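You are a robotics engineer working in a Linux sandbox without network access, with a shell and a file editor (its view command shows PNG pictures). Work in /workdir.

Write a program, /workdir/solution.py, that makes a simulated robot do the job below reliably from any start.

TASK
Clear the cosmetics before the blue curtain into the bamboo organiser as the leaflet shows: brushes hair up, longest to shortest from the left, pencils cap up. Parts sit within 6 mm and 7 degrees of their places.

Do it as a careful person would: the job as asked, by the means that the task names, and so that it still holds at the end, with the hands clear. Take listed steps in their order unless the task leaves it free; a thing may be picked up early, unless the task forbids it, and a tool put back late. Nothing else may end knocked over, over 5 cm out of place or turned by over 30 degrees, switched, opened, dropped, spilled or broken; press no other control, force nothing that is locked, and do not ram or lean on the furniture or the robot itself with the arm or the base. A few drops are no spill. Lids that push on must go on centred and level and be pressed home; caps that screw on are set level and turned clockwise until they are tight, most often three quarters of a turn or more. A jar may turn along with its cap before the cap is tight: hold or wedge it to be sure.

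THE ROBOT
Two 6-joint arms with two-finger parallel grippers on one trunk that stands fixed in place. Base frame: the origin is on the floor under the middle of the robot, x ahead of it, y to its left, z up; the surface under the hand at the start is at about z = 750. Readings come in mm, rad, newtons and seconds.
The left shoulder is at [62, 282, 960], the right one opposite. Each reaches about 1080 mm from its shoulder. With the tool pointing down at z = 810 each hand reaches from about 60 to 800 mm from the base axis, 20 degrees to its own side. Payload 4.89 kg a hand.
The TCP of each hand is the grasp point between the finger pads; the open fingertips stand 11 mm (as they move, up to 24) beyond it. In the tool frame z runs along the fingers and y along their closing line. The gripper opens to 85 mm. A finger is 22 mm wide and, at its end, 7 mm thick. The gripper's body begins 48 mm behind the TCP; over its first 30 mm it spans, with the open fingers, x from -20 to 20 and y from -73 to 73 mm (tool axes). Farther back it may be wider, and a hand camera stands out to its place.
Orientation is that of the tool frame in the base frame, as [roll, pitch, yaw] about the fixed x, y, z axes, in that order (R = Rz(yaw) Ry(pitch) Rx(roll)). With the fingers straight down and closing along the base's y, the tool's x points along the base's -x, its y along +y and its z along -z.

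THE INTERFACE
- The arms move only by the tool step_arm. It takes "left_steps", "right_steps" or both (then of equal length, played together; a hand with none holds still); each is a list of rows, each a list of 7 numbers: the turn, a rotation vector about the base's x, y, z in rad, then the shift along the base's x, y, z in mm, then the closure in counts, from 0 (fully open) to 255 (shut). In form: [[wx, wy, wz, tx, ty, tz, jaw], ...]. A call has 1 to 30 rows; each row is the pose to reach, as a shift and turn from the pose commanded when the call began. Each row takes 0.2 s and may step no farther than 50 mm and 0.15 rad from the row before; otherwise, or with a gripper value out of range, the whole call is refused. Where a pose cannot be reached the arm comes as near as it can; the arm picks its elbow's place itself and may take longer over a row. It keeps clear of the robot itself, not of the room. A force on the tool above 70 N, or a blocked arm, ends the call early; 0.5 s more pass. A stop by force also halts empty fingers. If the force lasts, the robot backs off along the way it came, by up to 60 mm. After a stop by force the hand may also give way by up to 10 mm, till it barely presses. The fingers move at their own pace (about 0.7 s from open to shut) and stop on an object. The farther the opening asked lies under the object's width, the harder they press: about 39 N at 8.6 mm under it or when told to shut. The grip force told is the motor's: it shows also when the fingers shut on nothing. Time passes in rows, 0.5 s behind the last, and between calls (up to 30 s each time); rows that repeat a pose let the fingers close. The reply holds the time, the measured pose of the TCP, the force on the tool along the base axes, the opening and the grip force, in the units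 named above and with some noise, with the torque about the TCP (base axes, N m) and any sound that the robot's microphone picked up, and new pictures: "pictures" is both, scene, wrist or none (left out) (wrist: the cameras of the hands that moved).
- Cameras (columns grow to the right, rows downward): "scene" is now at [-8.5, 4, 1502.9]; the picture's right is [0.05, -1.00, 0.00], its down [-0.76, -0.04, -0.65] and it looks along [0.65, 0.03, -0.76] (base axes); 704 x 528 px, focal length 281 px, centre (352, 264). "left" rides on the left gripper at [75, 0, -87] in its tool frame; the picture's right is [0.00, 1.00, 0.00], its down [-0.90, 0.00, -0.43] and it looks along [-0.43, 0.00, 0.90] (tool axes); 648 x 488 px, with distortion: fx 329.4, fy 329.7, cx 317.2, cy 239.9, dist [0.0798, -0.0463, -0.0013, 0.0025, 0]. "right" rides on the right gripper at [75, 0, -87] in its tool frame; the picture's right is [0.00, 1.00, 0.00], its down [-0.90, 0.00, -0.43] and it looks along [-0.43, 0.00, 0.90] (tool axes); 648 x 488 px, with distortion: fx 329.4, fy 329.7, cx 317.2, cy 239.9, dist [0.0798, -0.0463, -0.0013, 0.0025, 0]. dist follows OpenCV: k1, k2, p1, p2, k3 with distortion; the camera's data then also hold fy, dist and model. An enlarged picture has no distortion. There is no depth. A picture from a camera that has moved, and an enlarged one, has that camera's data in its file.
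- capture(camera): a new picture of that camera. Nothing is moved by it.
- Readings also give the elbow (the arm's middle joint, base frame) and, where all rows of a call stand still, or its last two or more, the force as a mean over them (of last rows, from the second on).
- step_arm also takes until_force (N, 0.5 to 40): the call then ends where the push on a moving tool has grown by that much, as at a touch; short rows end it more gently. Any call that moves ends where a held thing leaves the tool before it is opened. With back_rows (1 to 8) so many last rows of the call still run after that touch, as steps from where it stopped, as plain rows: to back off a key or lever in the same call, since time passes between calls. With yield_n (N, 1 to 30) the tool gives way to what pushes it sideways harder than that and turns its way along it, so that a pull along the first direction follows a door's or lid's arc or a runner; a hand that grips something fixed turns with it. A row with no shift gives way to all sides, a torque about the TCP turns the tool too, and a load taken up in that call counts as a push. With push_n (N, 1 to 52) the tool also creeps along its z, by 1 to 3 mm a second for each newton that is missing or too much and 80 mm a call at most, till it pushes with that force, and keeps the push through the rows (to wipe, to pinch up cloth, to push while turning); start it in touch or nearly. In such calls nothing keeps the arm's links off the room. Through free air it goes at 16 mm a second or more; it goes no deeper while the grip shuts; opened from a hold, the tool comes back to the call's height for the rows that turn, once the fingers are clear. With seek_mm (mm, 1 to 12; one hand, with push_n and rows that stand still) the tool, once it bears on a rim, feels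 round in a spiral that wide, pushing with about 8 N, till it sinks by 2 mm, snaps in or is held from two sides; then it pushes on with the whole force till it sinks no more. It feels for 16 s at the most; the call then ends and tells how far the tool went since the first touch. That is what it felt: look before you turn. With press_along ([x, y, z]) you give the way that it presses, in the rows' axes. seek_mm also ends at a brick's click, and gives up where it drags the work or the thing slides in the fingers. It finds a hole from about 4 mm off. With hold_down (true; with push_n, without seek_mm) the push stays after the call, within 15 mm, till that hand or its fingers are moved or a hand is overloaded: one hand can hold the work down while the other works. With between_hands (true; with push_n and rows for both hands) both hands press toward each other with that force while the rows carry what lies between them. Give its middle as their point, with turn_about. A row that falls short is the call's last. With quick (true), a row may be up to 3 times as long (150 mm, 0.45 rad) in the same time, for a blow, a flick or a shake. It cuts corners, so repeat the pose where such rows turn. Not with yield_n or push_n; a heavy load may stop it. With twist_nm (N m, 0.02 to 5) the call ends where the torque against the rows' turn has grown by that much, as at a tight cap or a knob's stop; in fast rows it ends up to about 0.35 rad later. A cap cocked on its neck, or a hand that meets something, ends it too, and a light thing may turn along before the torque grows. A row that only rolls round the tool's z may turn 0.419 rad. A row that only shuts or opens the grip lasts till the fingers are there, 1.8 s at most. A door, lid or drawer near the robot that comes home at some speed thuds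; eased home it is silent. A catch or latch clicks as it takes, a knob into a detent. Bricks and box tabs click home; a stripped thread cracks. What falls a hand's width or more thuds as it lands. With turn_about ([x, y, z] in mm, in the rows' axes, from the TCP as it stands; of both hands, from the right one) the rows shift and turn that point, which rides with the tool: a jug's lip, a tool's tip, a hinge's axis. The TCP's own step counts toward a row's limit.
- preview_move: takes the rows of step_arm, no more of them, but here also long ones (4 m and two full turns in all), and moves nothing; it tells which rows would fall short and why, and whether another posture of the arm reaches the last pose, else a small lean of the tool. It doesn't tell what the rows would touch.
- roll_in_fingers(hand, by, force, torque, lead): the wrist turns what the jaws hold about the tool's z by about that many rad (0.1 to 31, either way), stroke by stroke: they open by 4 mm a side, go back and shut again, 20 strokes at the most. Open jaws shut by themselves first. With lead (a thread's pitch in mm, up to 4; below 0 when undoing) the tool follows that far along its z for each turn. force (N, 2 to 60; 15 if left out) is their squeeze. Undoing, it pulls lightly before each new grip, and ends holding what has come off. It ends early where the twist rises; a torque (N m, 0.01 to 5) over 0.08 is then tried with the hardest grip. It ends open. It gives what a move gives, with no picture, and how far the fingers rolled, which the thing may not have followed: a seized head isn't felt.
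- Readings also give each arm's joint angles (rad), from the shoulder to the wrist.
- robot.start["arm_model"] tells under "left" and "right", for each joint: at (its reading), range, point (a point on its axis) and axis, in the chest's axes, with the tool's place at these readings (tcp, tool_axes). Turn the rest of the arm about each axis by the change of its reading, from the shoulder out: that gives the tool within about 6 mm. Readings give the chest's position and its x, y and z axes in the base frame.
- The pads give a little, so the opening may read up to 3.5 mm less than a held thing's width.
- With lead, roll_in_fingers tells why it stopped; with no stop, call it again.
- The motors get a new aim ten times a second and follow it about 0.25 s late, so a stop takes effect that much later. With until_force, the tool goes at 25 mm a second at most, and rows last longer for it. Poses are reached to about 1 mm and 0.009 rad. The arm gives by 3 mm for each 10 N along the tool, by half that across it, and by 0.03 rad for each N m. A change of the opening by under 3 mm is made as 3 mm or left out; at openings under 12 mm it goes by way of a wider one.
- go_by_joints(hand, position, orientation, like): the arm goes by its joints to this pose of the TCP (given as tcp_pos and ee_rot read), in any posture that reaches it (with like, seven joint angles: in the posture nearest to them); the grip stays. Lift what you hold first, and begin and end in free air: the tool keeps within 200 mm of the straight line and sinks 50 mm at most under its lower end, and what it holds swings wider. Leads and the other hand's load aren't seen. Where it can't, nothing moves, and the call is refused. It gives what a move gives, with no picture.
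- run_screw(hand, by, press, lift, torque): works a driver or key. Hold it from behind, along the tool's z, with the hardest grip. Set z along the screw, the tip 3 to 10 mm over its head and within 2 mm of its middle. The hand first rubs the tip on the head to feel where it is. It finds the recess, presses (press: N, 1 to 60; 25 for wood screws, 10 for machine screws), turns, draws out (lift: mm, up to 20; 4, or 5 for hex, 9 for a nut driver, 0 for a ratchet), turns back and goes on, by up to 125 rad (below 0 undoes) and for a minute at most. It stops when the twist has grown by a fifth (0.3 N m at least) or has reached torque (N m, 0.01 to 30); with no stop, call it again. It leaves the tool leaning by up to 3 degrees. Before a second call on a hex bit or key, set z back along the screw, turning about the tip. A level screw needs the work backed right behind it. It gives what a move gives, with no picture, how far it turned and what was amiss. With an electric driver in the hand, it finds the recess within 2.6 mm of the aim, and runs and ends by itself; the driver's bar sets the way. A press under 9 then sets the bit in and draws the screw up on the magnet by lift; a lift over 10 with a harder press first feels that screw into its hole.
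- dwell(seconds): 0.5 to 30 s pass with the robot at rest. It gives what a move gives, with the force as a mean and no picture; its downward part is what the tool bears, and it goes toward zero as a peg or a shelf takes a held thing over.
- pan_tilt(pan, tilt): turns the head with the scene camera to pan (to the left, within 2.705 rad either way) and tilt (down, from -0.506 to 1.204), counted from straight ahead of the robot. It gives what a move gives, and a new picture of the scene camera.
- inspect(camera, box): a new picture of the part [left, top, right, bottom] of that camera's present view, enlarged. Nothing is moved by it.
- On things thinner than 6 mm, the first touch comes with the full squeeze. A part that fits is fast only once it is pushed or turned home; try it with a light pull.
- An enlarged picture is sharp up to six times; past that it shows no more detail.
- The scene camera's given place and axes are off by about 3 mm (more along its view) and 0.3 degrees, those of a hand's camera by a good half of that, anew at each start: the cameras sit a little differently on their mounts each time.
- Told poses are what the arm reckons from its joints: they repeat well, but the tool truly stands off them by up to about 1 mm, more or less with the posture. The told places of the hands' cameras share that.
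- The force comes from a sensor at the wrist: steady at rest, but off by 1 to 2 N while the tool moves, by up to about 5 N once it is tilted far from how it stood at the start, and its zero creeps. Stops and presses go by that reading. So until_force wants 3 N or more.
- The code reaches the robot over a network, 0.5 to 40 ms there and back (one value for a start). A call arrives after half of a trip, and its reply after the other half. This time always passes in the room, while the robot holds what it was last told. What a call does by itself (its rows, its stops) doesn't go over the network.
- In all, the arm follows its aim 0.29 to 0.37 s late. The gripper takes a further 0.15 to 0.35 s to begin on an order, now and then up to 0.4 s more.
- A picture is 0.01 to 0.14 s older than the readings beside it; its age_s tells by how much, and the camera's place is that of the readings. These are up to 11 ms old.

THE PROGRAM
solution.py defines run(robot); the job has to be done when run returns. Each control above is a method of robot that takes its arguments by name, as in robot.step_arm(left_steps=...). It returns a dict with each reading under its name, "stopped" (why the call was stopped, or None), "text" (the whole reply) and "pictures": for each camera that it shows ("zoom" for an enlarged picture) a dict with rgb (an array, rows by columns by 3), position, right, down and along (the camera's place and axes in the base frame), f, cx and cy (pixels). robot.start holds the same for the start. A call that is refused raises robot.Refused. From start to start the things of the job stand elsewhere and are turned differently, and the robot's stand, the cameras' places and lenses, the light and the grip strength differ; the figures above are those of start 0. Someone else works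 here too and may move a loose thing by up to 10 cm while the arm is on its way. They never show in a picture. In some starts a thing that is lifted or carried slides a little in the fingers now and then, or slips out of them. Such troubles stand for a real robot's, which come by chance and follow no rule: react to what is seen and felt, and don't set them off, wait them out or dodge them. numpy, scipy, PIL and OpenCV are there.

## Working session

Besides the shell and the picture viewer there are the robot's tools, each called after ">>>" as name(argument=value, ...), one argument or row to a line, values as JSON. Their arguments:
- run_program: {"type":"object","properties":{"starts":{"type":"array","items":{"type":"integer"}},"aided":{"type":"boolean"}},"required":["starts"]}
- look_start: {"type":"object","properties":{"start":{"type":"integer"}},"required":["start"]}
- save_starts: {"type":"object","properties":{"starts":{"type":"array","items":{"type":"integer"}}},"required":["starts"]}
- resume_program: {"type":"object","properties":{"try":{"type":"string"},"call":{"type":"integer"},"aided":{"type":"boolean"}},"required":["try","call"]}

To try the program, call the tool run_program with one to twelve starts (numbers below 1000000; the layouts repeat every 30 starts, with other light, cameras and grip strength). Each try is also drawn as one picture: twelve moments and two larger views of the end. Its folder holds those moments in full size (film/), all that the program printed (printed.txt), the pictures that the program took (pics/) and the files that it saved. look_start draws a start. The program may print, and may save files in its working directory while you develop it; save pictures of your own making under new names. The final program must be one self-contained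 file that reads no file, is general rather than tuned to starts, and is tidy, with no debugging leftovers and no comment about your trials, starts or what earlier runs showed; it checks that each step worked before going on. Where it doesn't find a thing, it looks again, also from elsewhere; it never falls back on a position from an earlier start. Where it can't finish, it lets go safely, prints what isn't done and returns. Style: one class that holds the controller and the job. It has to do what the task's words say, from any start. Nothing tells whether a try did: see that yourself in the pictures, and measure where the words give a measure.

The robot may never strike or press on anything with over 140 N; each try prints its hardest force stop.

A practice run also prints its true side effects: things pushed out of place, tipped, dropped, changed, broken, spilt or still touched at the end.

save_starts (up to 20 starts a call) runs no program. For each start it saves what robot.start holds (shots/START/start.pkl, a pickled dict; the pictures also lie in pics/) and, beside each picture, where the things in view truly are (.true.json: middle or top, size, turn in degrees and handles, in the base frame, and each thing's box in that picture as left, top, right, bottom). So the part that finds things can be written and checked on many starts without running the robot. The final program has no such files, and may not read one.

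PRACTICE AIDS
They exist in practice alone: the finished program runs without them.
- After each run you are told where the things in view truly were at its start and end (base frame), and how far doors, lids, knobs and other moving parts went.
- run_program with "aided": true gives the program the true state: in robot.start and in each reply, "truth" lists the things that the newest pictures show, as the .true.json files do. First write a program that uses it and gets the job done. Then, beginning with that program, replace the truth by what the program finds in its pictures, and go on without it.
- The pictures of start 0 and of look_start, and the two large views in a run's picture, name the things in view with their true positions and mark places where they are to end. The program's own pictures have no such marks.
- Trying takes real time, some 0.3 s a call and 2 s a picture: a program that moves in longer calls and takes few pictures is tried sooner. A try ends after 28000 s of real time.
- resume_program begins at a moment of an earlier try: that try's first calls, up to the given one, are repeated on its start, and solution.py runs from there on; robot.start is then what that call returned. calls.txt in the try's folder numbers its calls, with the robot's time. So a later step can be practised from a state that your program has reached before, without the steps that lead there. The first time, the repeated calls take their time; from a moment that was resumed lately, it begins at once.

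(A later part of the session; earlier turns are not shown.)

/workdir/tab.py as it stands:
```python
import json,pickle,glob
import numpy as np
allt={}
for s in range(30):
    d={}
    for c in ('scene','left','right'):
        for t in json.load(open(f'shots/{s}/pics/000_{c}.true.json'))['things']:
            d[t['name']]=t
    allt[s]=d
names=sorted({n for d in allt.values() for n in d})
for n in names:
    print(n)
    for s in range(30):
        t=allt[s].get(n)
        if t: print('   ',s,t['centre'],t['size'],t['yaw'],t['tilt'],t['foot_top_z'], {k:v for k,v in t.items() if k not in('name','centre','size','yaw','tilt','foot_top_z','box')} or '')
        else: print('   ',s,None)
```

```bash
cd /workdir; python3 tab.py | tr -d ',' | sed 's/\.0//g' | tail -n +250 | awk '/^[a-z]/{print; next}{printf "%s:%s,%s,%s y%s t%s | ", $1,$2,$3,$4,$8,$9}END{print ""}' | tr -d '[]'; ls -R runs/004_start1
```

```text
0:676,-216,769 y-100 t0 | 1:776,-266,769 y-100 t0 | 2:826,-316,769 y-100 t0 | 3:626,-340,769 y-46 t0 | 4:726,-316,769 y-100 t0 | 5:706,-444,769 y108 t0 | 6:826,-166,769 y-100 t0 | 7:523,-234,769 y179 t0 | 8:726,-216,769 y-100 t0 | 9:776,-116,769 y-100 t0 | 10:685,-381,769 y-115 t0 | 11:560,-452,769 y148 t0 | 12:676,-216,769 y-100 t0 | 13:626,-266,769 y-100 t0 | 14:726,-266,769 y-100 t0 | 15:559,-344,769 y22 t0 | 16:776,-166,769 y-100 t0 | 17:776,-116,769 y-100 t0 | 18:676,-316,769 y-100 t0 | 19:826,-216,769 y-100 t0 | 20:676,-216,769 y-100 t0 | 21:783,-216,769 y-94 t0 | 22:676,-266,769 y-100 t0 | 23:776,-216,769 y-100 t0 | 24:626,-316,769 y-100 t0 | 25:626,-166,769 y-100 t0 | 26:826,-266,769 y-100 t0 | 27:626,-166,769 y-100 t0 | 28:777,-443,769 y-75 t0 | 29:577,-412,769 y-100 t0 | foundation bottle
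0:692,-18,777 y-84 t0 | 1:792,-68,777 y-84 t0 | 2:886,-140,777 y129 t0 | 3:792,32,777 y-84 t0 | 4:742,-118,777 y-84 t0 | 5:792,-68,777 y-84 t0 | 6:842,32,777 y-84 t0 | 7:742,-18,777 y-84 t0 | 8:742,-18,777 y-84 t0 | 9:809,77,777 y-75 t0 | 10:808,-18,777 y-85 t0 | 11:742,-68,777 y-84 t0 | 12:692,-18,777 y-84 t0 | 13:642,-68,777 y-84 t0 | 14:742,-68,777 y-84 t0 | 15:692,32,777 y-84 t0 | 16:792,33,777 y-84 t0 | 17:792,82,777 y-84 t0 | 18:730,-162,777 y-81 t0 | 19:842,-18,777 y-84 t0 | 20:692,-18,777 y-84 t0 | 21:792,-18,777 y-84 t0 | 22:728,-98,777 y-88 t0 | 23:792,-18,777 y-84 t0 | 24:642,-117,777 y-84 t0 | 25:642,32,777 y-84 t0 | 26:842,-68,777 y-84 t0 | 27:699,-17,777 y-93 t0 | 28:884,-86,777 y-60 t0 | 29:742,-68,777 y-84 t0 | lip balm
0:599,35,757 y-174 t90 | 1:822,112,757 y-147 t90 | 2:749,-65,757 y-174 t90 | 3:699,85,757 y-174 t90 | 4:549,-18,757 y152 t90 | 5:699,-15,757 y-174 t90 | 6:653,169,757 y-159 t90 | 7:649,35,757 y-174 t90 | 8:577,52,757 y-174 t90 | 9:626,157,757 y-150 t90 | 10:699,35,757 y-174 t90 | 11:615,-14,757 y179 t90 | 12:533,59,757 y-175 t90 | 13:459,21,757 y174 t90 | 14:565,16,757 y-176 t90 | 15:599,85,757 y-174 t90 | 16:614,125,757 y170 t90 | 17:699,135,757 y-174 t90 | 18:599,-65,757 y-174 t90 | 19:659,145,757 y-178 t90 | 20:599,35,757 y-174 t90 | 21:699,35,757 y-174 t90 | 22:599,-15,757 y-174 t90 | 23:617,71,757 y-150 t90 | 24:549,-65,757 y-174 t90 | 25:549,85,757 y-174 t90 | 26:749,-15,757 y-174 t90 | 27:475,95,757 y-167 t90 | 28:749,-15,757 y-174 t90 | 29:649,-15,757 y-174 t90 | lip brush
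0:595,-267,753 y153 t89 | 1:644,-305,753 y160 t89 | 2:706,-362,753 y141 t89 | 3:676,-216,753 y169 t89 | 4:579,-364,753 y169 t89 | 5:686,-338,753 y173 t89 | 6:761,-226,753 y153 t89 | 7:645,-267,753 y158 t89 | 8:590,-279,753 y179 t89 | 9:703,-172,753 y157 t89 | 10:690,-263,753 y151 t89 | 11:594,-325,753 y130 t89 | 12:571,-266,753 y150 t89 | 13:496,-332,753 y158 t89 | 14:637,-320,753 y162 t89 | 15:595,-217,753 y153 t89 | 16:665,-245,753 y160 t89 | 17:704,-174,753 y161 t89 | 18:549,-370,753 y141 t89 | 19:727,-270,753 y145 t89 | 20:554,-285,753 y153 t89 | 21:689,-277,753 y147 t89 | 22:550,-342,753 y169 t89 | 23:631,-264,753 y150 t89 | 24:552,-377,753 y156 t89 | 25:545,-217,753 y154 t89 | 26:705,-316,753 y146 t89 | 27:568,-271,753 y144 t89 | 28:763,-332,753 y158 t89 | 29:616,-308,753 y152 t89 | lip liner
0:527,-12,754 y178 t90 | 1:671,-60,754 y-173 t90 | 2:721,-110,754 y-173 t90 | 3:650,41,754 y-180 t90 | 4:621,-110,754 y-173 t90 | 5:671,-55,754 y178 t90 | 6:685,41,754 y179 t90 | 7:621,-10,754 y-173 t90 | 8:621,-10,754 y-173 t90 | 9:635,95,754 y178 t90 | 10:671,-10,754 y-173 t90 | 11:594,-55,754 y180 t90 | 12:548,-6,754 y-179 t90 | 13:453,-64,754 y-180 t90 | 14:621,-60,754 y-173 t90 | 15:571,40,754 y-173 t90 | 16:671,40,754 y-173 t90 | 17:671,90,754 y-173 t90 | 18:571,-110,754 y-173 t90 | 19:721,-10,754 y-173 t90 | 20:553,-12,754 y-176 t90 | 21:602,-11,754 y-178 t90 | 22:571,-60,754 y-173 t90 | 23:658,-6,754 y-178 t90 | 24:521,-110,754 y-173 t90 | 25:521,40,754 y-173 t90 | 26:721,-60,754 y-173 t90 | 27:510,41,754 y180 t90 | 28:721,-60,754 y-173 t90 | 29:621,-60,754 y-173 t90 | lotion pump bottle
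0:722,-418,822 y101 t0 | 1:693,-409,822 y-4 t0 | 2:881,-470,822 y84 t0 | 3:831,-289,822 y-90 t0 | 4:743,-480,822 y-71 t0 | 5:831,-389,822 y-90 t0 | 6:690,-311,822 y72 t0 | 7:782,-344,822 y-91 t0 | 8:759,-376,822 y-113 t0 | 9:831,-239,822 y-90 t0 | 10:838,-342,822 y-87 t0 | 11:781,-389,822 y-90 t0 | 12:721,-408,822 y165 t0 | 13:475,-425,822 y59 t0 | 14:548,-447,822 y10 t0 | 15:668,-392,822 y1 t0 | 16:706,-341,822 y-59 t0 | 17:821,-286,822 y-74 t0 | 18:558,-480,822 y101 t0 | 19:697,-365,822 y-16 t0 | 20:569,-383,822 y158 t0 | 21:831,-339,822 y-90 t0 | 22:514,-437,822 y33 t0 | 23:623,-365,822 y118 t0 | 24:621,-462,822 y179 t0 | 25:490,-316,822 y-37 t0 | 26:722,-432,822 y-138 t0 | 27:451,-315,822 y-174 t0 | 28:881,-389,822 y-90 t0 | 29:781,-389,822 y-90 t0 | powder brush
0:601,-117,757 y91 t87 | 1:718,-151,757 y120 t87 | 2:747,-200,757 y122 t87 | 3:698,-55,757 y122 t87 | 4:643,-210,757 y110 t87 | 5:686,-171,757 y114 t87 | 6:739,-75,757 y113 t87 | 7:648,-113,757 y116 t87 | 8:668,-101,757 y120 t87 | 9:697,-16,757 y110 t87 | 10:716,-116,757 y120 t87 | 11:656,-154,757 y119 t87 | 12:618,-101,757 y120 t87 | 13:568,-151,757 y120 t87 | 14:668,-151,757 y120 t87 | 15:618,-51,757 y120 t87 | 16:695,-63,757 y114 t87 | 17:687,-20,757 y113 t87 | 18:618,-201,757 y120 t87 | 19:732,-114,757 y109 t87 | 20:618,-101,757 y120 t87 | 21:702,-105,757 y113 t87 | 22:597,-164,757 y111 t87 | 23:677,-108,757 y104 t87 | 24:568,-200,757 y120 t87 | 25:533,-75,757 y112 t87 | 26:743,-155,757 y116 t87 | 27:549,-68,757 y101 t87 | 28:753,-162,757 y110 t87 | 29:671,-156,757 y117 t87 | toner bottle
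0:516,-398,827 y160 t0 | 1:839,-497,827 y159 t0 | 2:728,-468,827 y-78 t0 | 3:830,-376,827 y156 t0 | 4:570,-468,827 y-139 t0 | 5:845,-487,827 y-83 t0 | 6:818,-329,827 y110 t0 | 7:767,-439,827 y-97 t0 | 8:566,-374,827 y80 t0 | 9:838,-359,827 y-92 t0 | 10:834,-445,827 y-109 t0 | 11:690,-459,827 y169 t0 | 12:540,-365,827 y-94 t0 | 13:617,-440,827 y177 t0 | 14:777,-412,827 y-102 t0 | 15:693,-309,827 y177 t0 | 16:784,-360,827 y-178 t0 | 17:699,-269,827 y27 t0 | 18:740,-491,827 y-29 t0 | 19:793,-389,827 y107 t0 | 20:719,-374,827 y-53 t0 | 21:825,-433,827 y-54 t0 | 22:639,-414,827 y-99 t0 | 23:759,-419,827 y-64 t0 | 24:495,-494,827 y36 t0 | 25:588,-311,827 y6 t0 | 26:869,-428,827 y-130 t0 | 27:682,-315,827 y116 t0 | 28:885,-478,827 y-108 t0 | 29:785,-473,827 y-34 t0 | 
runs/004_start1:
calls.txt
film
film.png
pics
printed.txt
solution.py

runs/004_start1/film:
00_0s.png
01_0s.png
02_2s.png
03_2s.png
04_2s.png
05_2s.png
06_3s.png
07_3s.png
08_3s.png
09_3s.png
10_3s.png
11_3s.png

runs/004_start1/pics:
000_left.json
000_left.png
000_right.json
000_right.png
000_scene.json
000_scene.png
001_scene.json
001_scene.png
002_zoom.json
002_zoom.png
003_zoom.json
003_zoom.png
004_scene.json
004_scene.png
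005_zoom.json
005_zoom.png
006_zoom.json
006_zoom.png
```

View /workdir/runs/004_start1/film.png

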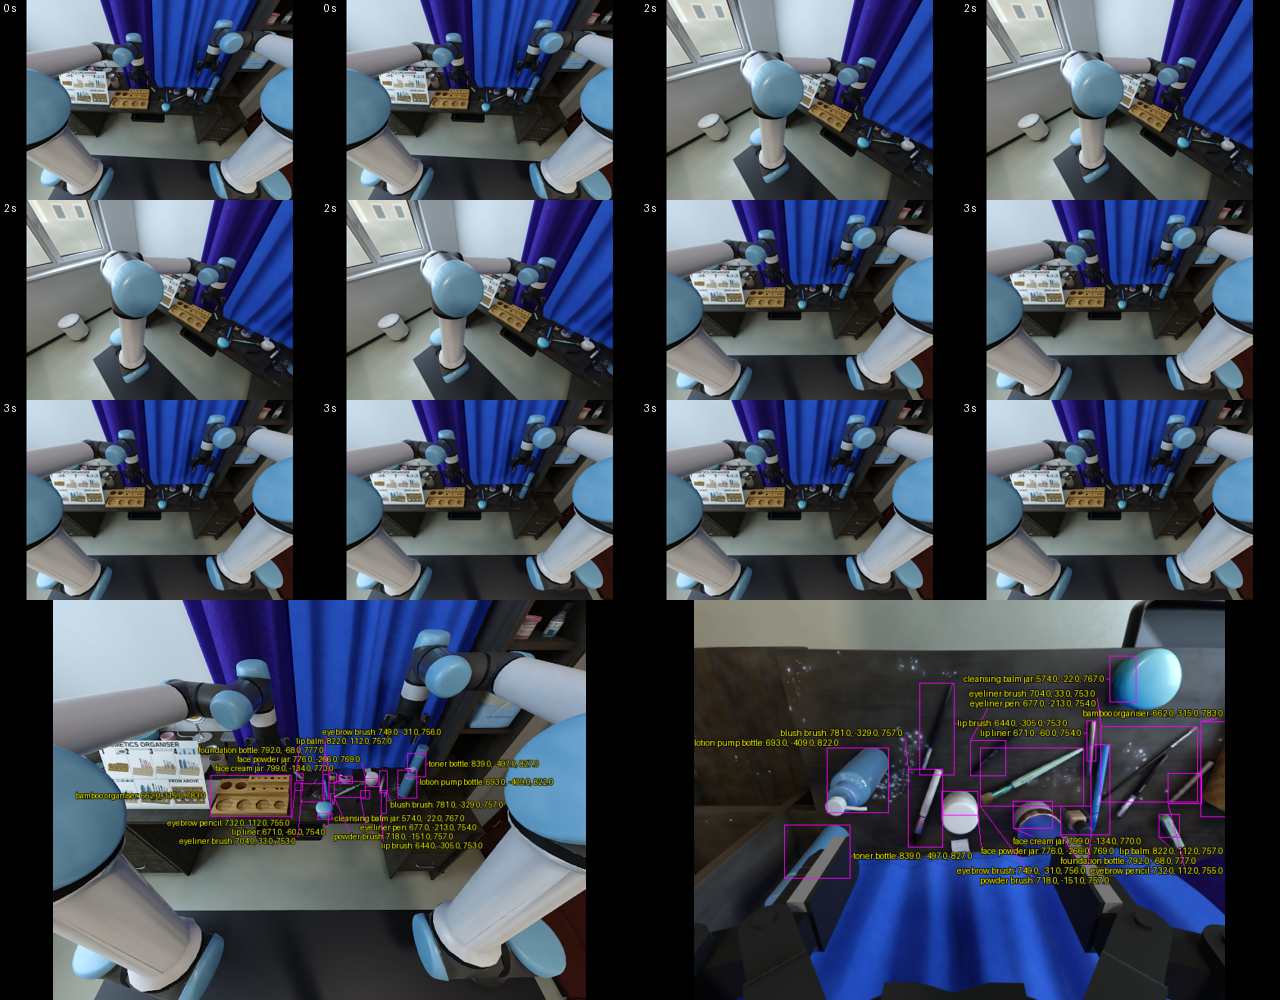

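```bash
cd /workdir; cat > solution.py <<'E'
import numpy as np
def run(robot):
    r=robot.inspect(camera='scene', box=[75,175,235,295])
    r=robot.inspect(camera='scene', box=[80,180,160,240])
    r=robot.inspect(camera='scene', box=[140,180,220,240])
    r=robot.inspect(camera='scene', box=[90,225,170,285])
    r=robot.inspect(camera='scene', box=[150,225,230,285])
    r=robot.inspect(camera='scene', box=[215,215,335,305])
    r=robot.inspect(camera='scene', box=[325,215,445,305])
    r=robot.inspect(camera='scene', box=[405,205,525,295])
E
```

```text
(no output)
```

>>> run_program(
  starts=[1],
)

```text
start 1: the program ran to its end; ended at 0 s after 8 calls; force stops 0; side effects: none; picture: runs/005_start1/film.png
truly, at the start (base frame, mm): bamboo organiser middle [662.0, 315.0, 783.0], turned -90.0 degrees; face cream jar middle [799.0, -134.0, 770.0], turned -60.0 degrees; cleansing balm jar middle [574.0, -22.0, 767.0], turned -168.0 degrees; face powder jar middle [776.0, -266.0, 769.0], turned -100.0 degrees; foundation bottle middle [792.0, -68.0, 777.0], turned -84.0 degrees; toner bottle middle [839.0, -497.0, 827.0], turned 159.0 degrees; lotion pump bottle middle [693.0, -409.0, 822.0], turned -4.0 degrees; lip balm middle [822.0, 112.0, 757.0], turned -147.0 degrees; eyeliner pen middle [677.0, -213.0, 754.0], turned -47.0 degrees; eyebrow pencil middle [732.0, 112.0, 755.0], turned 58.0 degrees; lip liner middle [671.0, -60.0, 754.0], turned -173.0 degrees; powder brush middle [718.0, -151.0, 757.0], turned 120.0 degrees; eyeliner brush middle [704.0, 33.0, 753.0], turned -37.0 degrees; eyebrow brush middle [749.0, -31.0, 756.0], turned -85.0 degrees; blush brush middle [781.0, -329.0, 757.0], turned 160.0 degrees;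 lip brush middle [644.0, -305.0, 753.0], turned 160.0 degrees
truly, at the end (base frame, mm): bamboo organiser middle [662.0, 315.0, 783.0], turned -90.0 degrees; face cream jar middle [799.0, -134.0, 770.0], turned -60.0 degrees; cleansing balm jar middle [574.0, -22.0, 767.0], turned -168.0 degrees; face powder jar middle [776.0, -266.0, 769.0], turned -100.0 degrees; foundation bottle middle [792.0, -68.0, 777.0], turned -84.0 degrees; toner bottle middle [839.0, -497.0, 827.0], turned 159.0 degrees; lotion pump bottle middle [693.0, -409.0, 822.0], turned -4.0 degrees; lip balm middle [822.0, 112.0, 757.0], turned -147.0 degrees; eyeliner pen middle [677.0, -213.0, 754.0], turned -47.0 degrees; eyebrow pencil middle [732.0, 112.0, 755.0], turned 58.0 degrees; lip liner middle [671.0, -60.0, 754.0], turned -173.0 degrees; powder brush middle [718.0, -151.0, 757.0], turned 120.0 degrees; eyeliner brush middle [704.0, 33.0, 753.0], turned -37.0 degrees; eyebrow brush middle [749.0, -31.0, 756.0], turned -85.0 degrees; blush brush middle [781.0, -329.0, 757.0], turned 160.0 degrees; lip brush middle [644.0, -305.0, 753.0], turned 160.0 degrees
```

```bash
cd /workdir; cat > mont.py <<'E'
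import sys,cv2,numpy as np
def mont(files,out,cols=2,scale=1.0):
    ims=[cv2.imread(f) if isinstance(f,str) else f for f in files]
    h=max(i.shape[0] for i in ims); w=max(i.shape[1] for i in ims)
    rows=(len(ims)+cols-1)//cols
    M=np.zeros((rows*h,cols*w,3),np.uint8)
    for k,i in enumerate(ims):
        M[(k//cols)*h:(k//cols)*h+i.shape[0],(k%cols)*w:(k%cols)*w+i.shape[1]]=i
    if scale!=1: M=cv2.resize(M,None,fx=scale,fy=scale,interpolation=cv2.INTER_AREA if scale<1 else cv2.INTER_CUBIC)
    cv2.imwrite(out,M)
if __name__=='__main__':
    mont(sys.argv[4:],sys.argv[1],int(sys.argv[2]),float(sys.argv[3]))
E
p=runs/005_start1/pics; python3 mont.py pics/a.png 2 1 $p/002_zoom.png $p/003_zoom.png $p/004_zoom.png $p/005_zoom.png;  python3 mont.py pics/b.png 2 1 $p/001_zoom.png $p/006_zoom.png $p/007_zoom.png $p/008_zoom.png
```

```text
(no output)
```

View /workdir/pics/a.png

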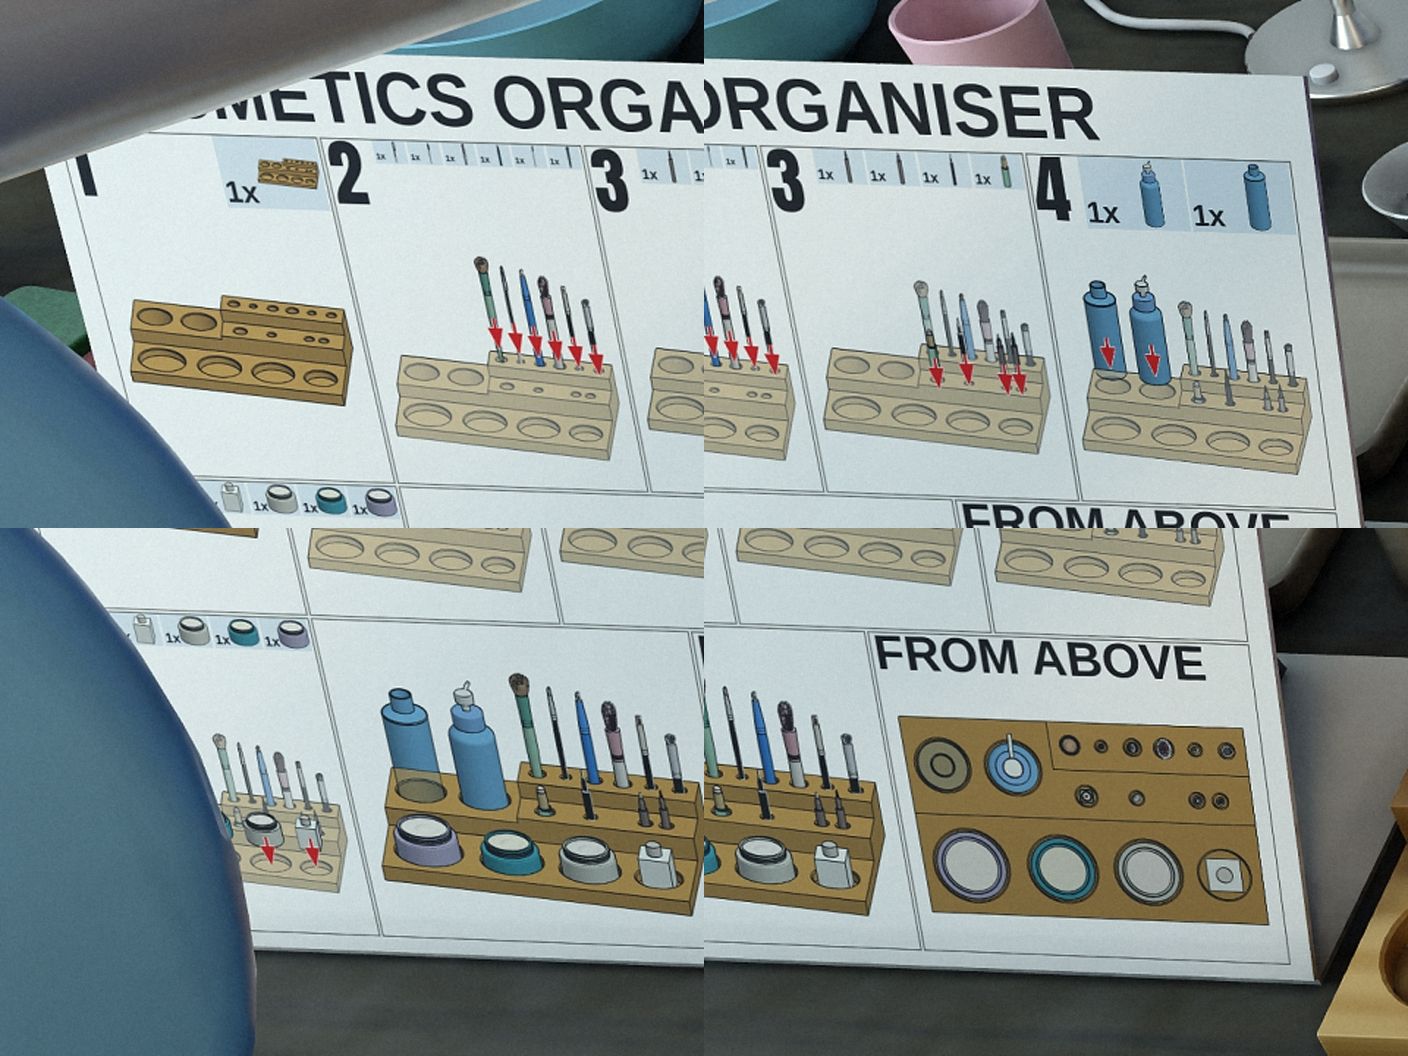

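View /workdir/pics/b.png

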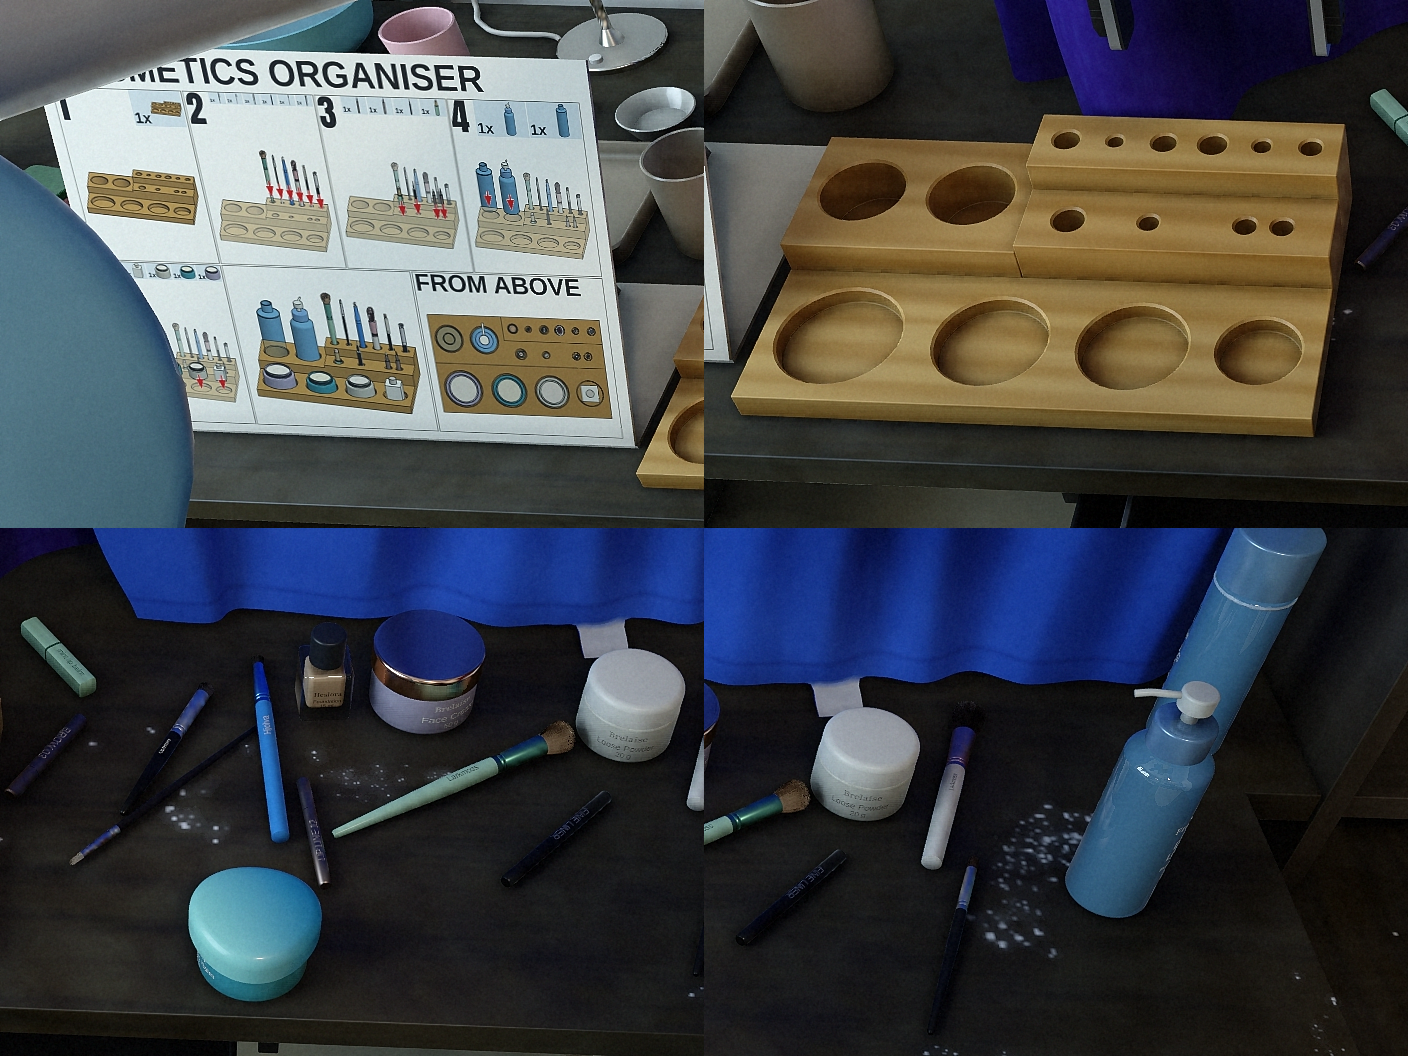

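```bash
cd /workdir; python3 - <<'E'
import pickle,cv2,numpy as np
from mont import mont
ims=[]
for s in range(30):
    d=pickle.load(open(f'shots/{s}/start.pkl','rb'))
    ims.append(d['pictures']['right']['rgb'][:330,:,::-1].copy())
    cv2.putText(ims[-1],str(s),(5,25),0,1,(0,255,255),2)
mont(ims[:15],'pics/a.png',3,0.8); mont(ims[15:],'pics/b.png',3,0.8)
for s in range(30):
    d=pickle.load(open(f'shots/{s}/start.pkl','rb'))
    p=d['pictures']
    print(s,d['left_tcp_pos'],d['right_tcp_pos'],p['scene']['position'],p['scene']['f'],p['left']['f'],p['left']['cx'],p['left']['dist'],p['left']['rgb'].shape,d['chest position'])
E
```

```text
0 [626.5, 295.3, 1006.4] [685.4, -262.2, 1009.1] [  -8.5    4.  1502.9] 281.2 329.4 317.2 [ 0.0798 -0.0463 -0.0013  0.0025  0.    ] (488, 648, 3) [0.1, 0.1, 959.9]
1 [571.4, 162.9, 1046.7] [624.5, -276.3, 1096.1] [  -6.8    4.  1505.6] 276.0 329.4 317.2 [ 0.0798 -0.0463 -0.0013  0.0025  0.    ] (488, 648, 3) [-0.0, 0.1, 959.9]
2 [535.5, 164.8, 1067.6] [656.8, -298.5, 1040.5] [  -3.7   -3.2 1511. ] 299.8 329.4 317.2 [ 0.0798 -0.0463 -0.0013  0.0025  0.    ] (488, 648, 3) [-0.0, -0.0, 960.0]
3 [714.6, 324.9, 1007.2] [536.7, -161.0, 1050.5] [  -7.    11.  1506.4] 283.1 329.4 317.2 [ 0.0798 -0.0463 -0.0013  0.0025  0.    ] (488, 648, 3) [0.2, -0.0, 959.9]
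4 [653.1, 159.8, 1004.1] [611.4, -286.0, 1002.6] [  -5.8   -7.  1507.8] 268.8 329.4 317.2 [ 0.0798 -0.0463 -0.0013  0.0025  0.    ] (488, 648, 3) [-0.1, -0.1, 960.2]
5 [546.3, 125.7, 1025.8] [546.7, -299.8, 1108.2] [7.0000e-01 9.8000e+00 1.5217e+03] 336.0 329.4 317.2 [ 0.0798 -0.0463 -0.0013  0.0025  0.    ] (488, 648, 3) [-0.0, -0.0, 959.9]
6 [631.6, 290.2, 1039.3] [523.9, -199.1, 1102.4] [-1.130e+01  1.100e+00  1.499e+03] 278.8 329.4 317.2 [ 0.0798 -0.0463 -0.0013  0.0025  0.    ] (488, 648, 3) [-0.0, -0.0, 959.9]
7 [556.5, 292.4, 1046.8] [524.2, -198.4, 1101.9] [  -7.1    3.3 1505.1] 330.6 329.4 317.2 [ 0.0798 -0.0463 -0.0013  0.0025  0.    ] (488, 648, 3) [0.1, -0.0, 959.8]
8 [520.8, 207.7, 1011.5] [581.7, -224.0, 1095.8] [  -5.5    2.5 1507.7] 289.2 329.4 317.2 [ 0.0798 -0.0463 -0.0013  0.0025  0.    ] (488, 648, 3) [-0.1, 0.1, 959.9]
9 [611.2, 443.1, 1061.7] [606.9, -144.7, 1104.3] [  -6.6   14.  1507.9] 315.5 329.4 317.2 [ 0.0798 -0.0463 -0.0013  0.0025  0.    ] (488, 648, 3) [0.1, 0.1, 959.9]
10 [619.4, 228.5, 1087.5] [519.0, -212.1, 1083.2] [  -5.3    3.8 1508.2] 343.6 329.4 317.2 [ 0.0798 -0.0463 -0.0013  0.0025  0.    ] (488, 648, 3) [0.0, 0.1, 960.0]
11 [643.8, 176.5, 1031.9] [619.9, -340.2, 1087.6] [  -8.     3.5 1503.8] 294.2 329.4 317.2 [ 0.0798 -0.0463 -0.0013  0.0025  0.    ] (488, 648, 3) [-0.0, 0.1, 959.9]
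12 [514.8, 222.2, 1059.1] [517.3, -216.4, 1032.1] [-1.3000e+00  8.0000e+00  1.5164e+03] 266.0 329.4 317.2 [ 0.0798 -0.0463 -0.0013  0.0025  0.    ] (488, 648, 3) [0.0, -0.1, 960.1]
13 [619.0, 173.7, 1034.3] [663.6, -308.9, 1096.6] [ -10.9    0.  1499.5] 336.5 329.4 317.2 [ 0.0798 -0.0463 -0.0013  0.0025  0.    ] (488, 648, 3) [0.2, -0.2, 960.1]
14 [525.7, 194.3, 1015.8] [625.7, -244.7, 1048.4] [-2.0000e-01 -1.0400e+01  1.5194e+03] 270.3 329.4 317.2 [ 0.0798 -0.0463 -0.0013  0.0025  0.    ] (488, 648, 3) [0.0, -0.3, 960.1]
15 [561.2, 234.8, 1006.4] [614.3, -195.5, 1074.6] [  -9.2   11.4 1503.1] 314.3 329.4 317.2 [ 0.0798 -0.0463 -0.0013  0.0025  0.    ] (488, 648, 3) [0.1, 0.1, 960.0]
16 [550.2, 242.5, 1039.7] [526.2, -192.9, 1064.1] [  -6.9    9.4 1506.2] 357.9 329.4 317.2 [ 0.0798 -0.0463 -0.0013  0.0025  0.    ] (488, 648, 3) [-0.0, 0.1, 960.1]
17 [579.1, 305.4, 1011.4] [552.7, -93.2, 1072.1] [  -6.1   13.1 1508.5] 293.2 329.4 317.2 [ 0.0798 -0.0463 -0.0013  0.0025  0.    ] (488, 648, 3) [0.0, -0.0, 960.0]
18 [548.3, 115.7, 1049.1] [599.2, -363.5, 1091.4] [  -8.7   -6.7 1503. ] 264.3 329.4 317.2 [ 0.0798 -0.0463 -0.0013  0.0025  0.    ] (488, 648, 3) [-0.2, -0.1, 960.1]
19 [685.7, 295.0, 1033.9] [581.6, -200.3, 1091.3] [  -5.4    7.6 1508.4] 279.5 329.4 317.2 [ 0.0798 -0.0463 -0.0013  0.0025  0.    ] (488, 648, 3) [0.0, -0.1, 960.0]
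20 [626.5, 233.6, 1006.9] [536.0, -163.6, 1060.5] [  -7.7    5.  1504.3] 273.0 329.4 317.2 [ 0.0798 -0.0463 -0.0013  0.0025  0.    ] (488, 648, 3) [-0.0, -0.1, 959.8]
21 [663.8, 339.3, 1049.5] [639.1, -306.7, 1032.8] [1.0000e-01 7.8000e+00 1.5197e+03] 359.8 329.4 317.2 [ 0.0798 -0.0463 -0.0013  0.0025  0.    ] (488, 648, 3) [0.0, 0.2, 960.0]
22 [537.4, 159.3, 1088.3] [629.4, -275.2, 1096.8] [-9.9000e+00  8.0000e-01  1.5008e+03] 346.5 329.4 317.2 [ 0.0798 -0.0463 -0.0013  0.0025  0.    ] (488, 648, 3) [0.1, -0.1, 960.2]
23 [554.8, 208.2, 1050.8] [583.9, -177.9, 1101.1] [  -7.3    6.7 1505.1] 267.1 329.4 317.2 [ 0.0798 -0.0463 -0.0013  0.0025  0.    ] (488, 648, 3) [-0.1, -0.1, 960.0]
24 [594.7, 113.4, 1085.6] [630.7, -399.9, 1028.1] [ -11.    -4.1 1499.5] 276.8 329.4 317.2 [ 0.0798 -0.0463 -0.0013  0.0025  0.    ] (488, 648, 3) [-0.0, 0.1, 960.0]
25 [490.0, 271.2, 1005.3] [574.4, -170.5, 1059.1] [ -13.3   13.4 1498. ] 277.0 329.4 317.2 [ 0.0798 -0.0463 -0.0013  0.0025  0.    ] (488, 648, 3) [-0.1, -0.1, 959.9]
26 [506.4, 240.6, 1102.1] [582.1, -223.0, 1111.0] [-4.2000e+00  1.2000e+00  1.5099e+03] 338.3 329.4 317.2 [ 0.0798 -0.0463 -0.0013  0.0025  0.    ] (488, 648, 3) [-0.1, -0.0, 960.0]
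27 [499.7, 253.2, 1067.6] [640.4, -171.3, 1015.2] [ -11.2   10.6 1500. ] 325.1 329.4 317.2 [ 0.0798 -0.0463 -0.0013  0.0025  0.    ] (488, 648, 3) [-0.1, 0.1, 960.0]
28 [530.8, 181.2, 1086.7] [672.5, -338.3, 1022.7] [  -4.6    4.2 1509.3] 267.8 329.4 317.2 [ 0.0798 -0.0463 -0.0013  0.0025  0.    ] (488, 648, 3) [0.1, -0.1, 960.1]
29 [656.3, 229.1, 1008.8] [510.5, -230.8, 1064.4] [-5.1000e+00 -5.0000e-01  1.5085e+03] 282.1 329.4 317.2 [ 0.0798 -0.0463 -0.0013  0.0025  0.    ] (488, 648, 3) [0.1, 0.0, 960.0]
```

View /workdir/pics/a.png

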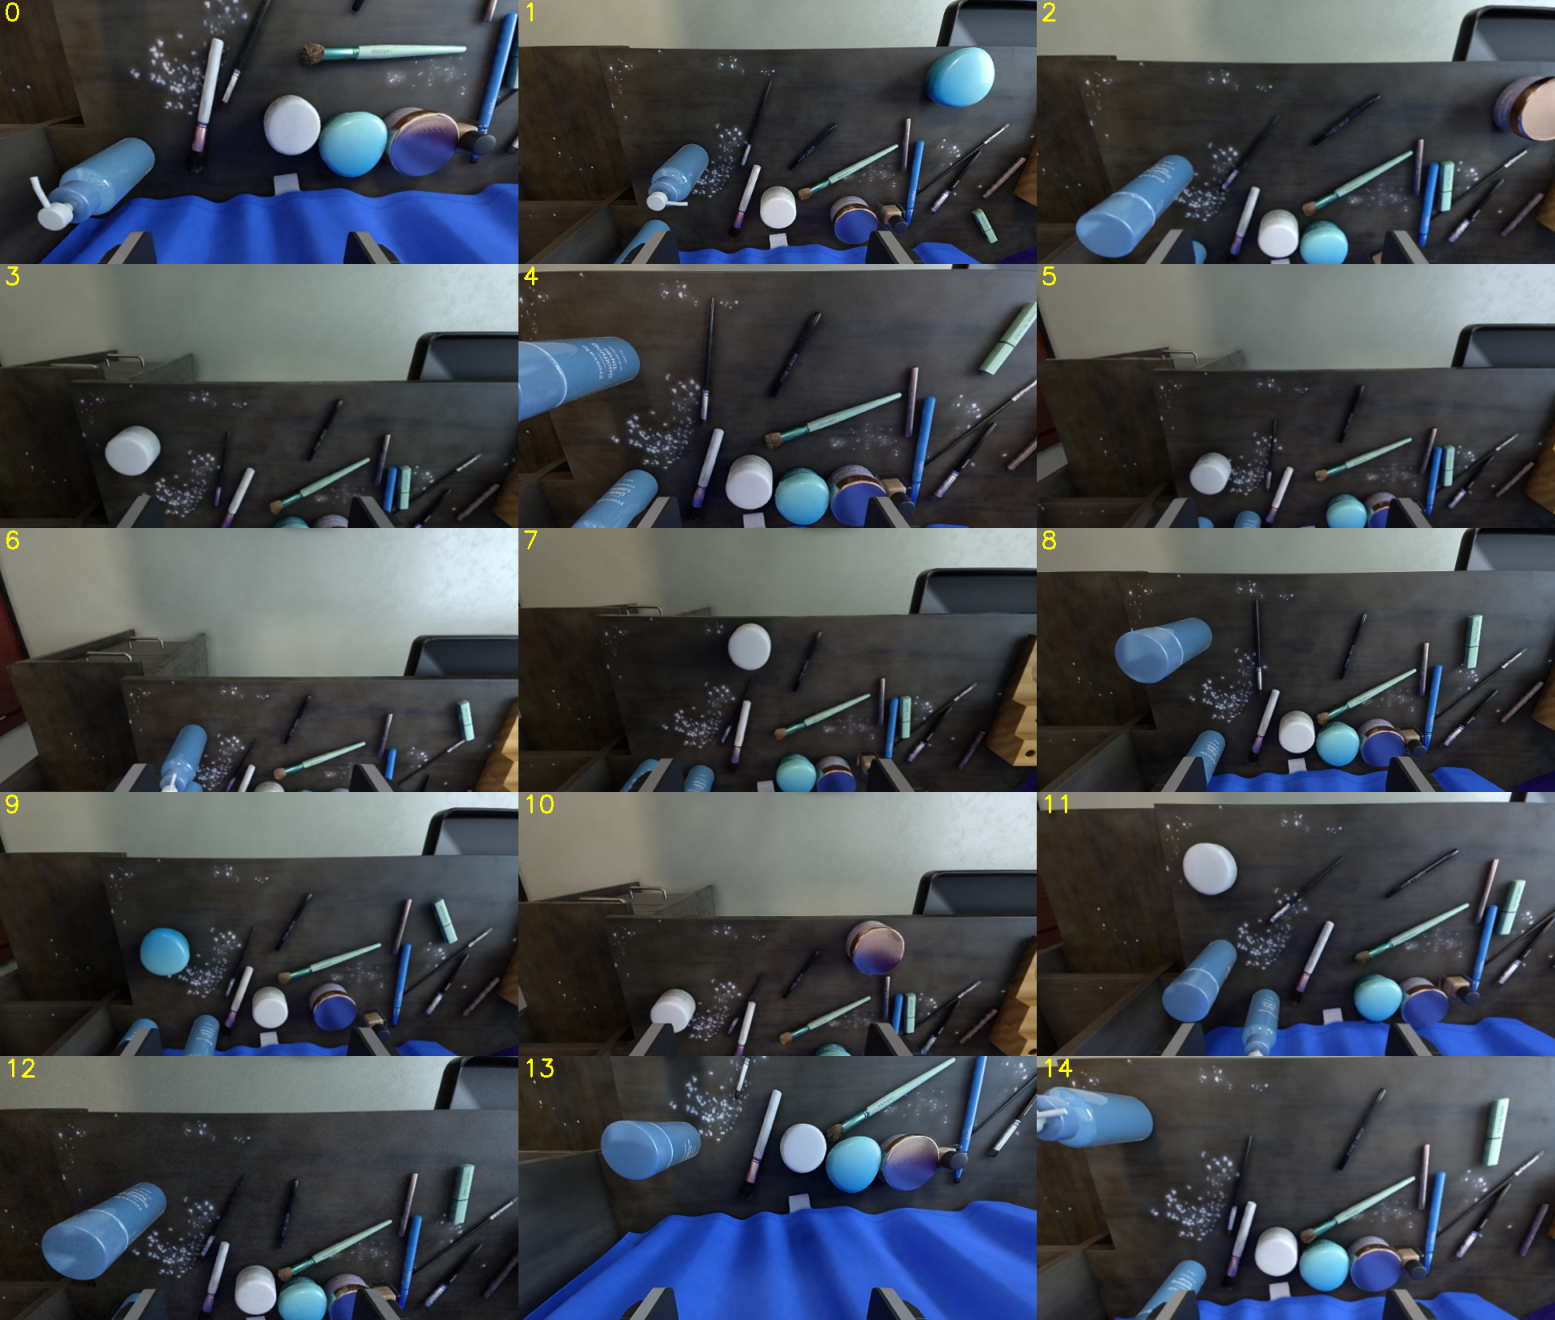

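```bash
cd /workdir; mkdir -p dev; cat > dev/base.py <<'E'
import numpy as np, cv2, pickle
from scipy.spatial.transform import Rotation as Rot
def unit(v):
    v=np.asarray(v,float); return v/np.linalg.norm(v)
def frame(z,x):
    z=unit(z); x=np.asarray(x,float); x=unit(x-z*(x@z)); return np.column_stack([x,np.cross(z,x),z])
DOWN=frame([0,0,-1],[-1,0,0])
def rz(a): return Rot.from_rotvec([0,0,a]).as_matrix()
def ry(a): return Rot.from_rotvec([0,a,0]).as_matrix()
def rx(a): return Rot.from_rotvec([a,0,0]).as_matrix()
class B:
    def __init__(s,robot):
        s.robot=robot; s.r=dict(robot.start); s.jaw={'left':0,'right':0}
    def upd(s,r):
        s.r.update(r); return r
    def pose(s,h):
        return np.array(s.r[h+'_tcp_pos'],float),Rot.from_euler('xyz',s.r[h+'_ee_rot']).as_matrix()
    def move(s,h,p,R=None,jaw=None,step=40,turn=0.12,**kw):
        p0,R0=s.pose(h)
        if R is None: R=R0
        if jaw is not None: s.jaw[h]=jaw
        w=Rot.from_matrix(R@R0.T).as_rotvec(); d=np.asarray(p,float)-p0
        n=max(1,int(np.ceil(max(np.linalg.norm(d)/step,np.linalg.norm(w)/turn))))
        if n>30:
            s.move(h,p0+d/2,Rot.from_rotvec(w/2).as_matrix()@R0,None,step,turn); return s.move(h,p,R,None,step,turn,**kw)
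        rows=[[*(w*(i+1)/n),*(d*(i+1)/n),s.jaw[h]] for i in range(n)]
        rows=[[float(x) for x in r] for r in rows]
        r=s.upd(s.robot.step_arm(**{h+'_steps':rows},**kw))
        p1,R1=s.pose(h)
        print(h,'move',np.round(p,1),'err',np.round(p1-p,1),np.round(Rot.from_matrix(R1@R.T).as_rotvec(),4),r['stopped'],'t',r['t'],np.round(s.r[h+'_joint angles'],2))
        return r
    def zoom(s,h,box):
        return s.robot.inspect(camera=h,box=[int(b) for b in box])['pictures']['zoom']
E
cat dev/base.py > solution.py; cat >> solution.py <<'E'
def run(robot):
    b=B(robot)
    print(robot.start.get('truth'))
    o=np.array([662,315,750.])
    # organiser from above
    R=ry(0.44)@DOWN
    r=b.move('left',o+[-60,0,240],R,pictures='wrist'); print(r['text'])
    b.zoom('left',[100,60,330,232]); b.zoom('left',[320,60,550,232]); b.zoom('left',[100,190,330,362]); b.zoom('left',[320,190,550,362])
    # leaflet
    R=ry(-0.3)@DOWN
    b.move('left',[600,640,1020],R,pictures='both')
    b.zoom('left',[120,20,520,320])
    b.zoom('left',[120,20,280,140])
    b.move('left',[640,600,960],R,pictures='both')
    b.move('left',[640,300,1020],DOWN)
    for y in (80,-60):
        b.move('left',[760,y,940],DOWN,pictures='wrist')
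        b.zoom('left',[0,0,324,244]);b.zoom('left',[324,0,648,244]);b.zoom('left',[162,0,486,244])
    b.move('left',[640,300,1020],DOWN)
    for y in (-100,-230,-330):
        b.move('right',[750,y,960],DOWN,pictures='wrist')
        b.zoom('right',[162,0,486,244])
E
```

```text
(no output)
```

>>> run_program(
  starts=[1],
  aided=true,
)

```text
start 1: the program ran to its end; ended at 23 s after 25 calls; force stops 0; side effects: none; picture: runs/006_start1/film.png
truly, at the start (base frame, mm): bamboo organiser middle [662.0, 315.0, 783.0], turned -90.0 degrees; face cream jar middle [799.0, -134.0, 770.0], turned -60.0 degrees; cleansing balm jar middle [574.0, -22.0, 767.0], turned -168.0 degrees; face powder jar middle [776.0, -266.0, 769.0], turned -100.0 degrees; foundation bottle middle [792.0, -68.0, 777.0], turned -84.0 degrees; toner bottle middle [839.0, -497.0, 827.0], turned 159.0 degrees; lotion pump bottle middle [693.0, -409.0, 822.0], turned -4.0 degrees; lip balm middle [822.0, 112.0, 757.0], turned -147.0 degrees; eyeliner pen middle [677.0, -213.0, 754.0], turned -47.0 degrees; eyebrow pencil middle [732.0, 112.0, 755.0], turned 58.0 degrees; lip liner middle [671.0, -60.0, 754.0], turned -173.0 degrees; powder brush middle [718.0, -151.0, 757.0], turned 120.0 degrees; eyeliner brush middle [704.0, 33.0, 753.0], turned -37.0 degrees; eyebrow brush middle [749.0, -31.0, 756.0], turned -85.0 degrees; blush brush middle [781.0, -329.0, 757.0], turned 160.0 degrees; lip brush middle [644.0, -305.0, 753.0], turned 160.0 degrees
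truly, at the end (base frame, mm): bamboo organiser middle [662.0, 315.0, 783.0], turned -90.0 degrees; face cream jar middle [799.0, -134.0, 770.0], turned -60.0 degrees; cleansing balm jar middle [574.0, -22.0, 767.0], turned -168.0 degrees; face powder jar middle [776.0, -266.0, 769.0], turned -100.0 degrees; foundation bottle middle [792.0, -68.0, 777.0], turned -84.0 degrees; toner bottle middle [839.0, -497.0, 827.0], turned 159.0 degrees; lotion pump bottle middle [693.0, -409.0, 822.0], turned -4.0 degrees; lip balm middle [822.0, 112.0, 757.0], turned -147.0 degrees; eyeliner pen middle [677.0, -213.0, 754.0], turned -47.0 degrees; eyebrow pencil middle [732.0, 112.0, 755.0], turned 58.0 degrees; lip liner middle [671.0, -60.0, 754.0], turned -173.0 degrees; powder brush middle [718.0, -151.0, 757.0], turned 120.0 degrees; eyeliner brush middle [704.0, 33.0, 753.0], turned -37.0 degrees; eyebrow brush middle [749.0, -31.0, 756.0], turned -85.0 degrees; blush brush middle [781.0, -329.0, 757.0], turned 160.0 degrees; lip brush middle [644.0, -305.0, 753.0], turned 160.0 degrees
{'name': 'eyebrow brush', 'centre': [749.0, -31.0, 756.0], 'size': [11.0, 11.0, 169.0], 'yaw': -85.0, 'tilt': 90, 'foot_top_z': [750.0, 761.0]}, {'name': 'blush brush', 'centre': [781.0, -329.0, 757.0], 'size': [16.0, 22.0, 161.0], 'yaw': 160.0, 'tilt': 89, 'foot_top_z': [748.0, 766.0]}, {'name': 'lip brush', 'centre': [644.0, -305.0, 753.0], 'size': [7.0, 7.0, 150.0], 'yaw': 160.0, 'tilt': 89, 'foot_top_z': [749.0, 758.0]}]
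left move [602. 315. 990.] err [-0.1  0.4 -0.4] [-0.0033  0.     -0.0001] None t 1.8 [-0.05  0.41  0.    1.42  1.39  1.59 -0.04]
t: 1.8
left_tcp_pos: [601.9, 315.4, 989.6]
left_ee_rot: [-3.138, -0.44, 3.14]
left_contact_force: [-0.9, -0.2, -0.7]
left_wrist_torque: [0.02, -0.08, 0.01]
left_grip_width: 85.2
left_grip_force: 0.0
left_joint angles: [-0.047, 0.41, 0.0, 1.415, 1.386, 1.588, -0.044]
left_elbow: [228.9, 420.8, 1350.1]
right_tcp_pos: [624.7, -276.1, 1096.0]
right_ee_rot: [-3.142, 0.0, 3.141]
right_contact_force: [0.3, 0.3, -0.4]
right_wrist_torque: [-0.05, 0.04, -0.01]
right_grip_width: 85.2
right_grip_force: 0.0
right_joint angles: [0.017, 0.182, 0.0, 1.491, 1.672, 1.571, 0.017]
right_elbow: [137.0, -412.0, 1378.1]
left joints allow a turn about the tool's z of: [2.967, -2.967]
chest position: [0.1, 0.3, 959.9]
chest axes: [[1.0, 0.0, -0.0001], [0.0, 1.0, -0.0001], [0.0001, 0.0001, 1.0]]
head pan, tilt: [0.051, 0.827]
left move [ 600  640 1020] err [-0.3  0.3  1. ] [ 0.0034 -0.004   0.0047] None t 4.7 [-0.7   0.1   0.    1.88  2.21  1.38 -0.68]
left move [640 600 960] err [ 0.  -0.5 -1.2] [ 0.0034  0.001  -0.0065] None t 6.1 [-0.59  0.22  0.    1.91  2.38  1.41 -0.57]
left move [ 640  300 1020] err [0.9 0.8 0.8] [-0.0036 -0.      0.0076] None t 9.2 [-0.03  0.24  0.    1.61  1.86  1.57 -0.02]
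left move [760  80 940] err [-1.1 -0.6  0.2] [ 0.0056  0.007  -0.0036] None t 11.2 [0.28 0.74 0.   1.06 1.8  1.57 0.28]
left move [760 -60 940] err [ 0.6  0.8 -0.8] [-0.0056 -0.004  -0.0016] None t 12.8 [0.44 0.95 0.   0.69 1.64 1.57 0.44]
left move [ 640  300 1020] err [ 0.4 -1.4  0.2] [-0.0036 -0.      0.0056] None t 16.4 [-0.02  0.24  0.    1.61  1.86  1.57 -0.02]
right move [ 750 -100  960] err [ 0.3 -0.6  0.8] [ 0.0004 -0.     -0.0006] None t 19.2 [0.26 0.68 0.   1.12 1.8  1.57 0.26]
right move [ 750 -230  960] err [ 0.   1.2 -0.9] [ 0.0004 -0.     -0.0006] None t 21.5 [0.08 0.57 0.   1.3  1.87 1.57 0.08]
right move [ 750 -330  960] err [-0.5 -0.3  0.7] [ 0.0016 -0.     -0.0006] None t 22.7 [-0.07  0.52  0.    1.38  1.9   1.57 -0.06]
```

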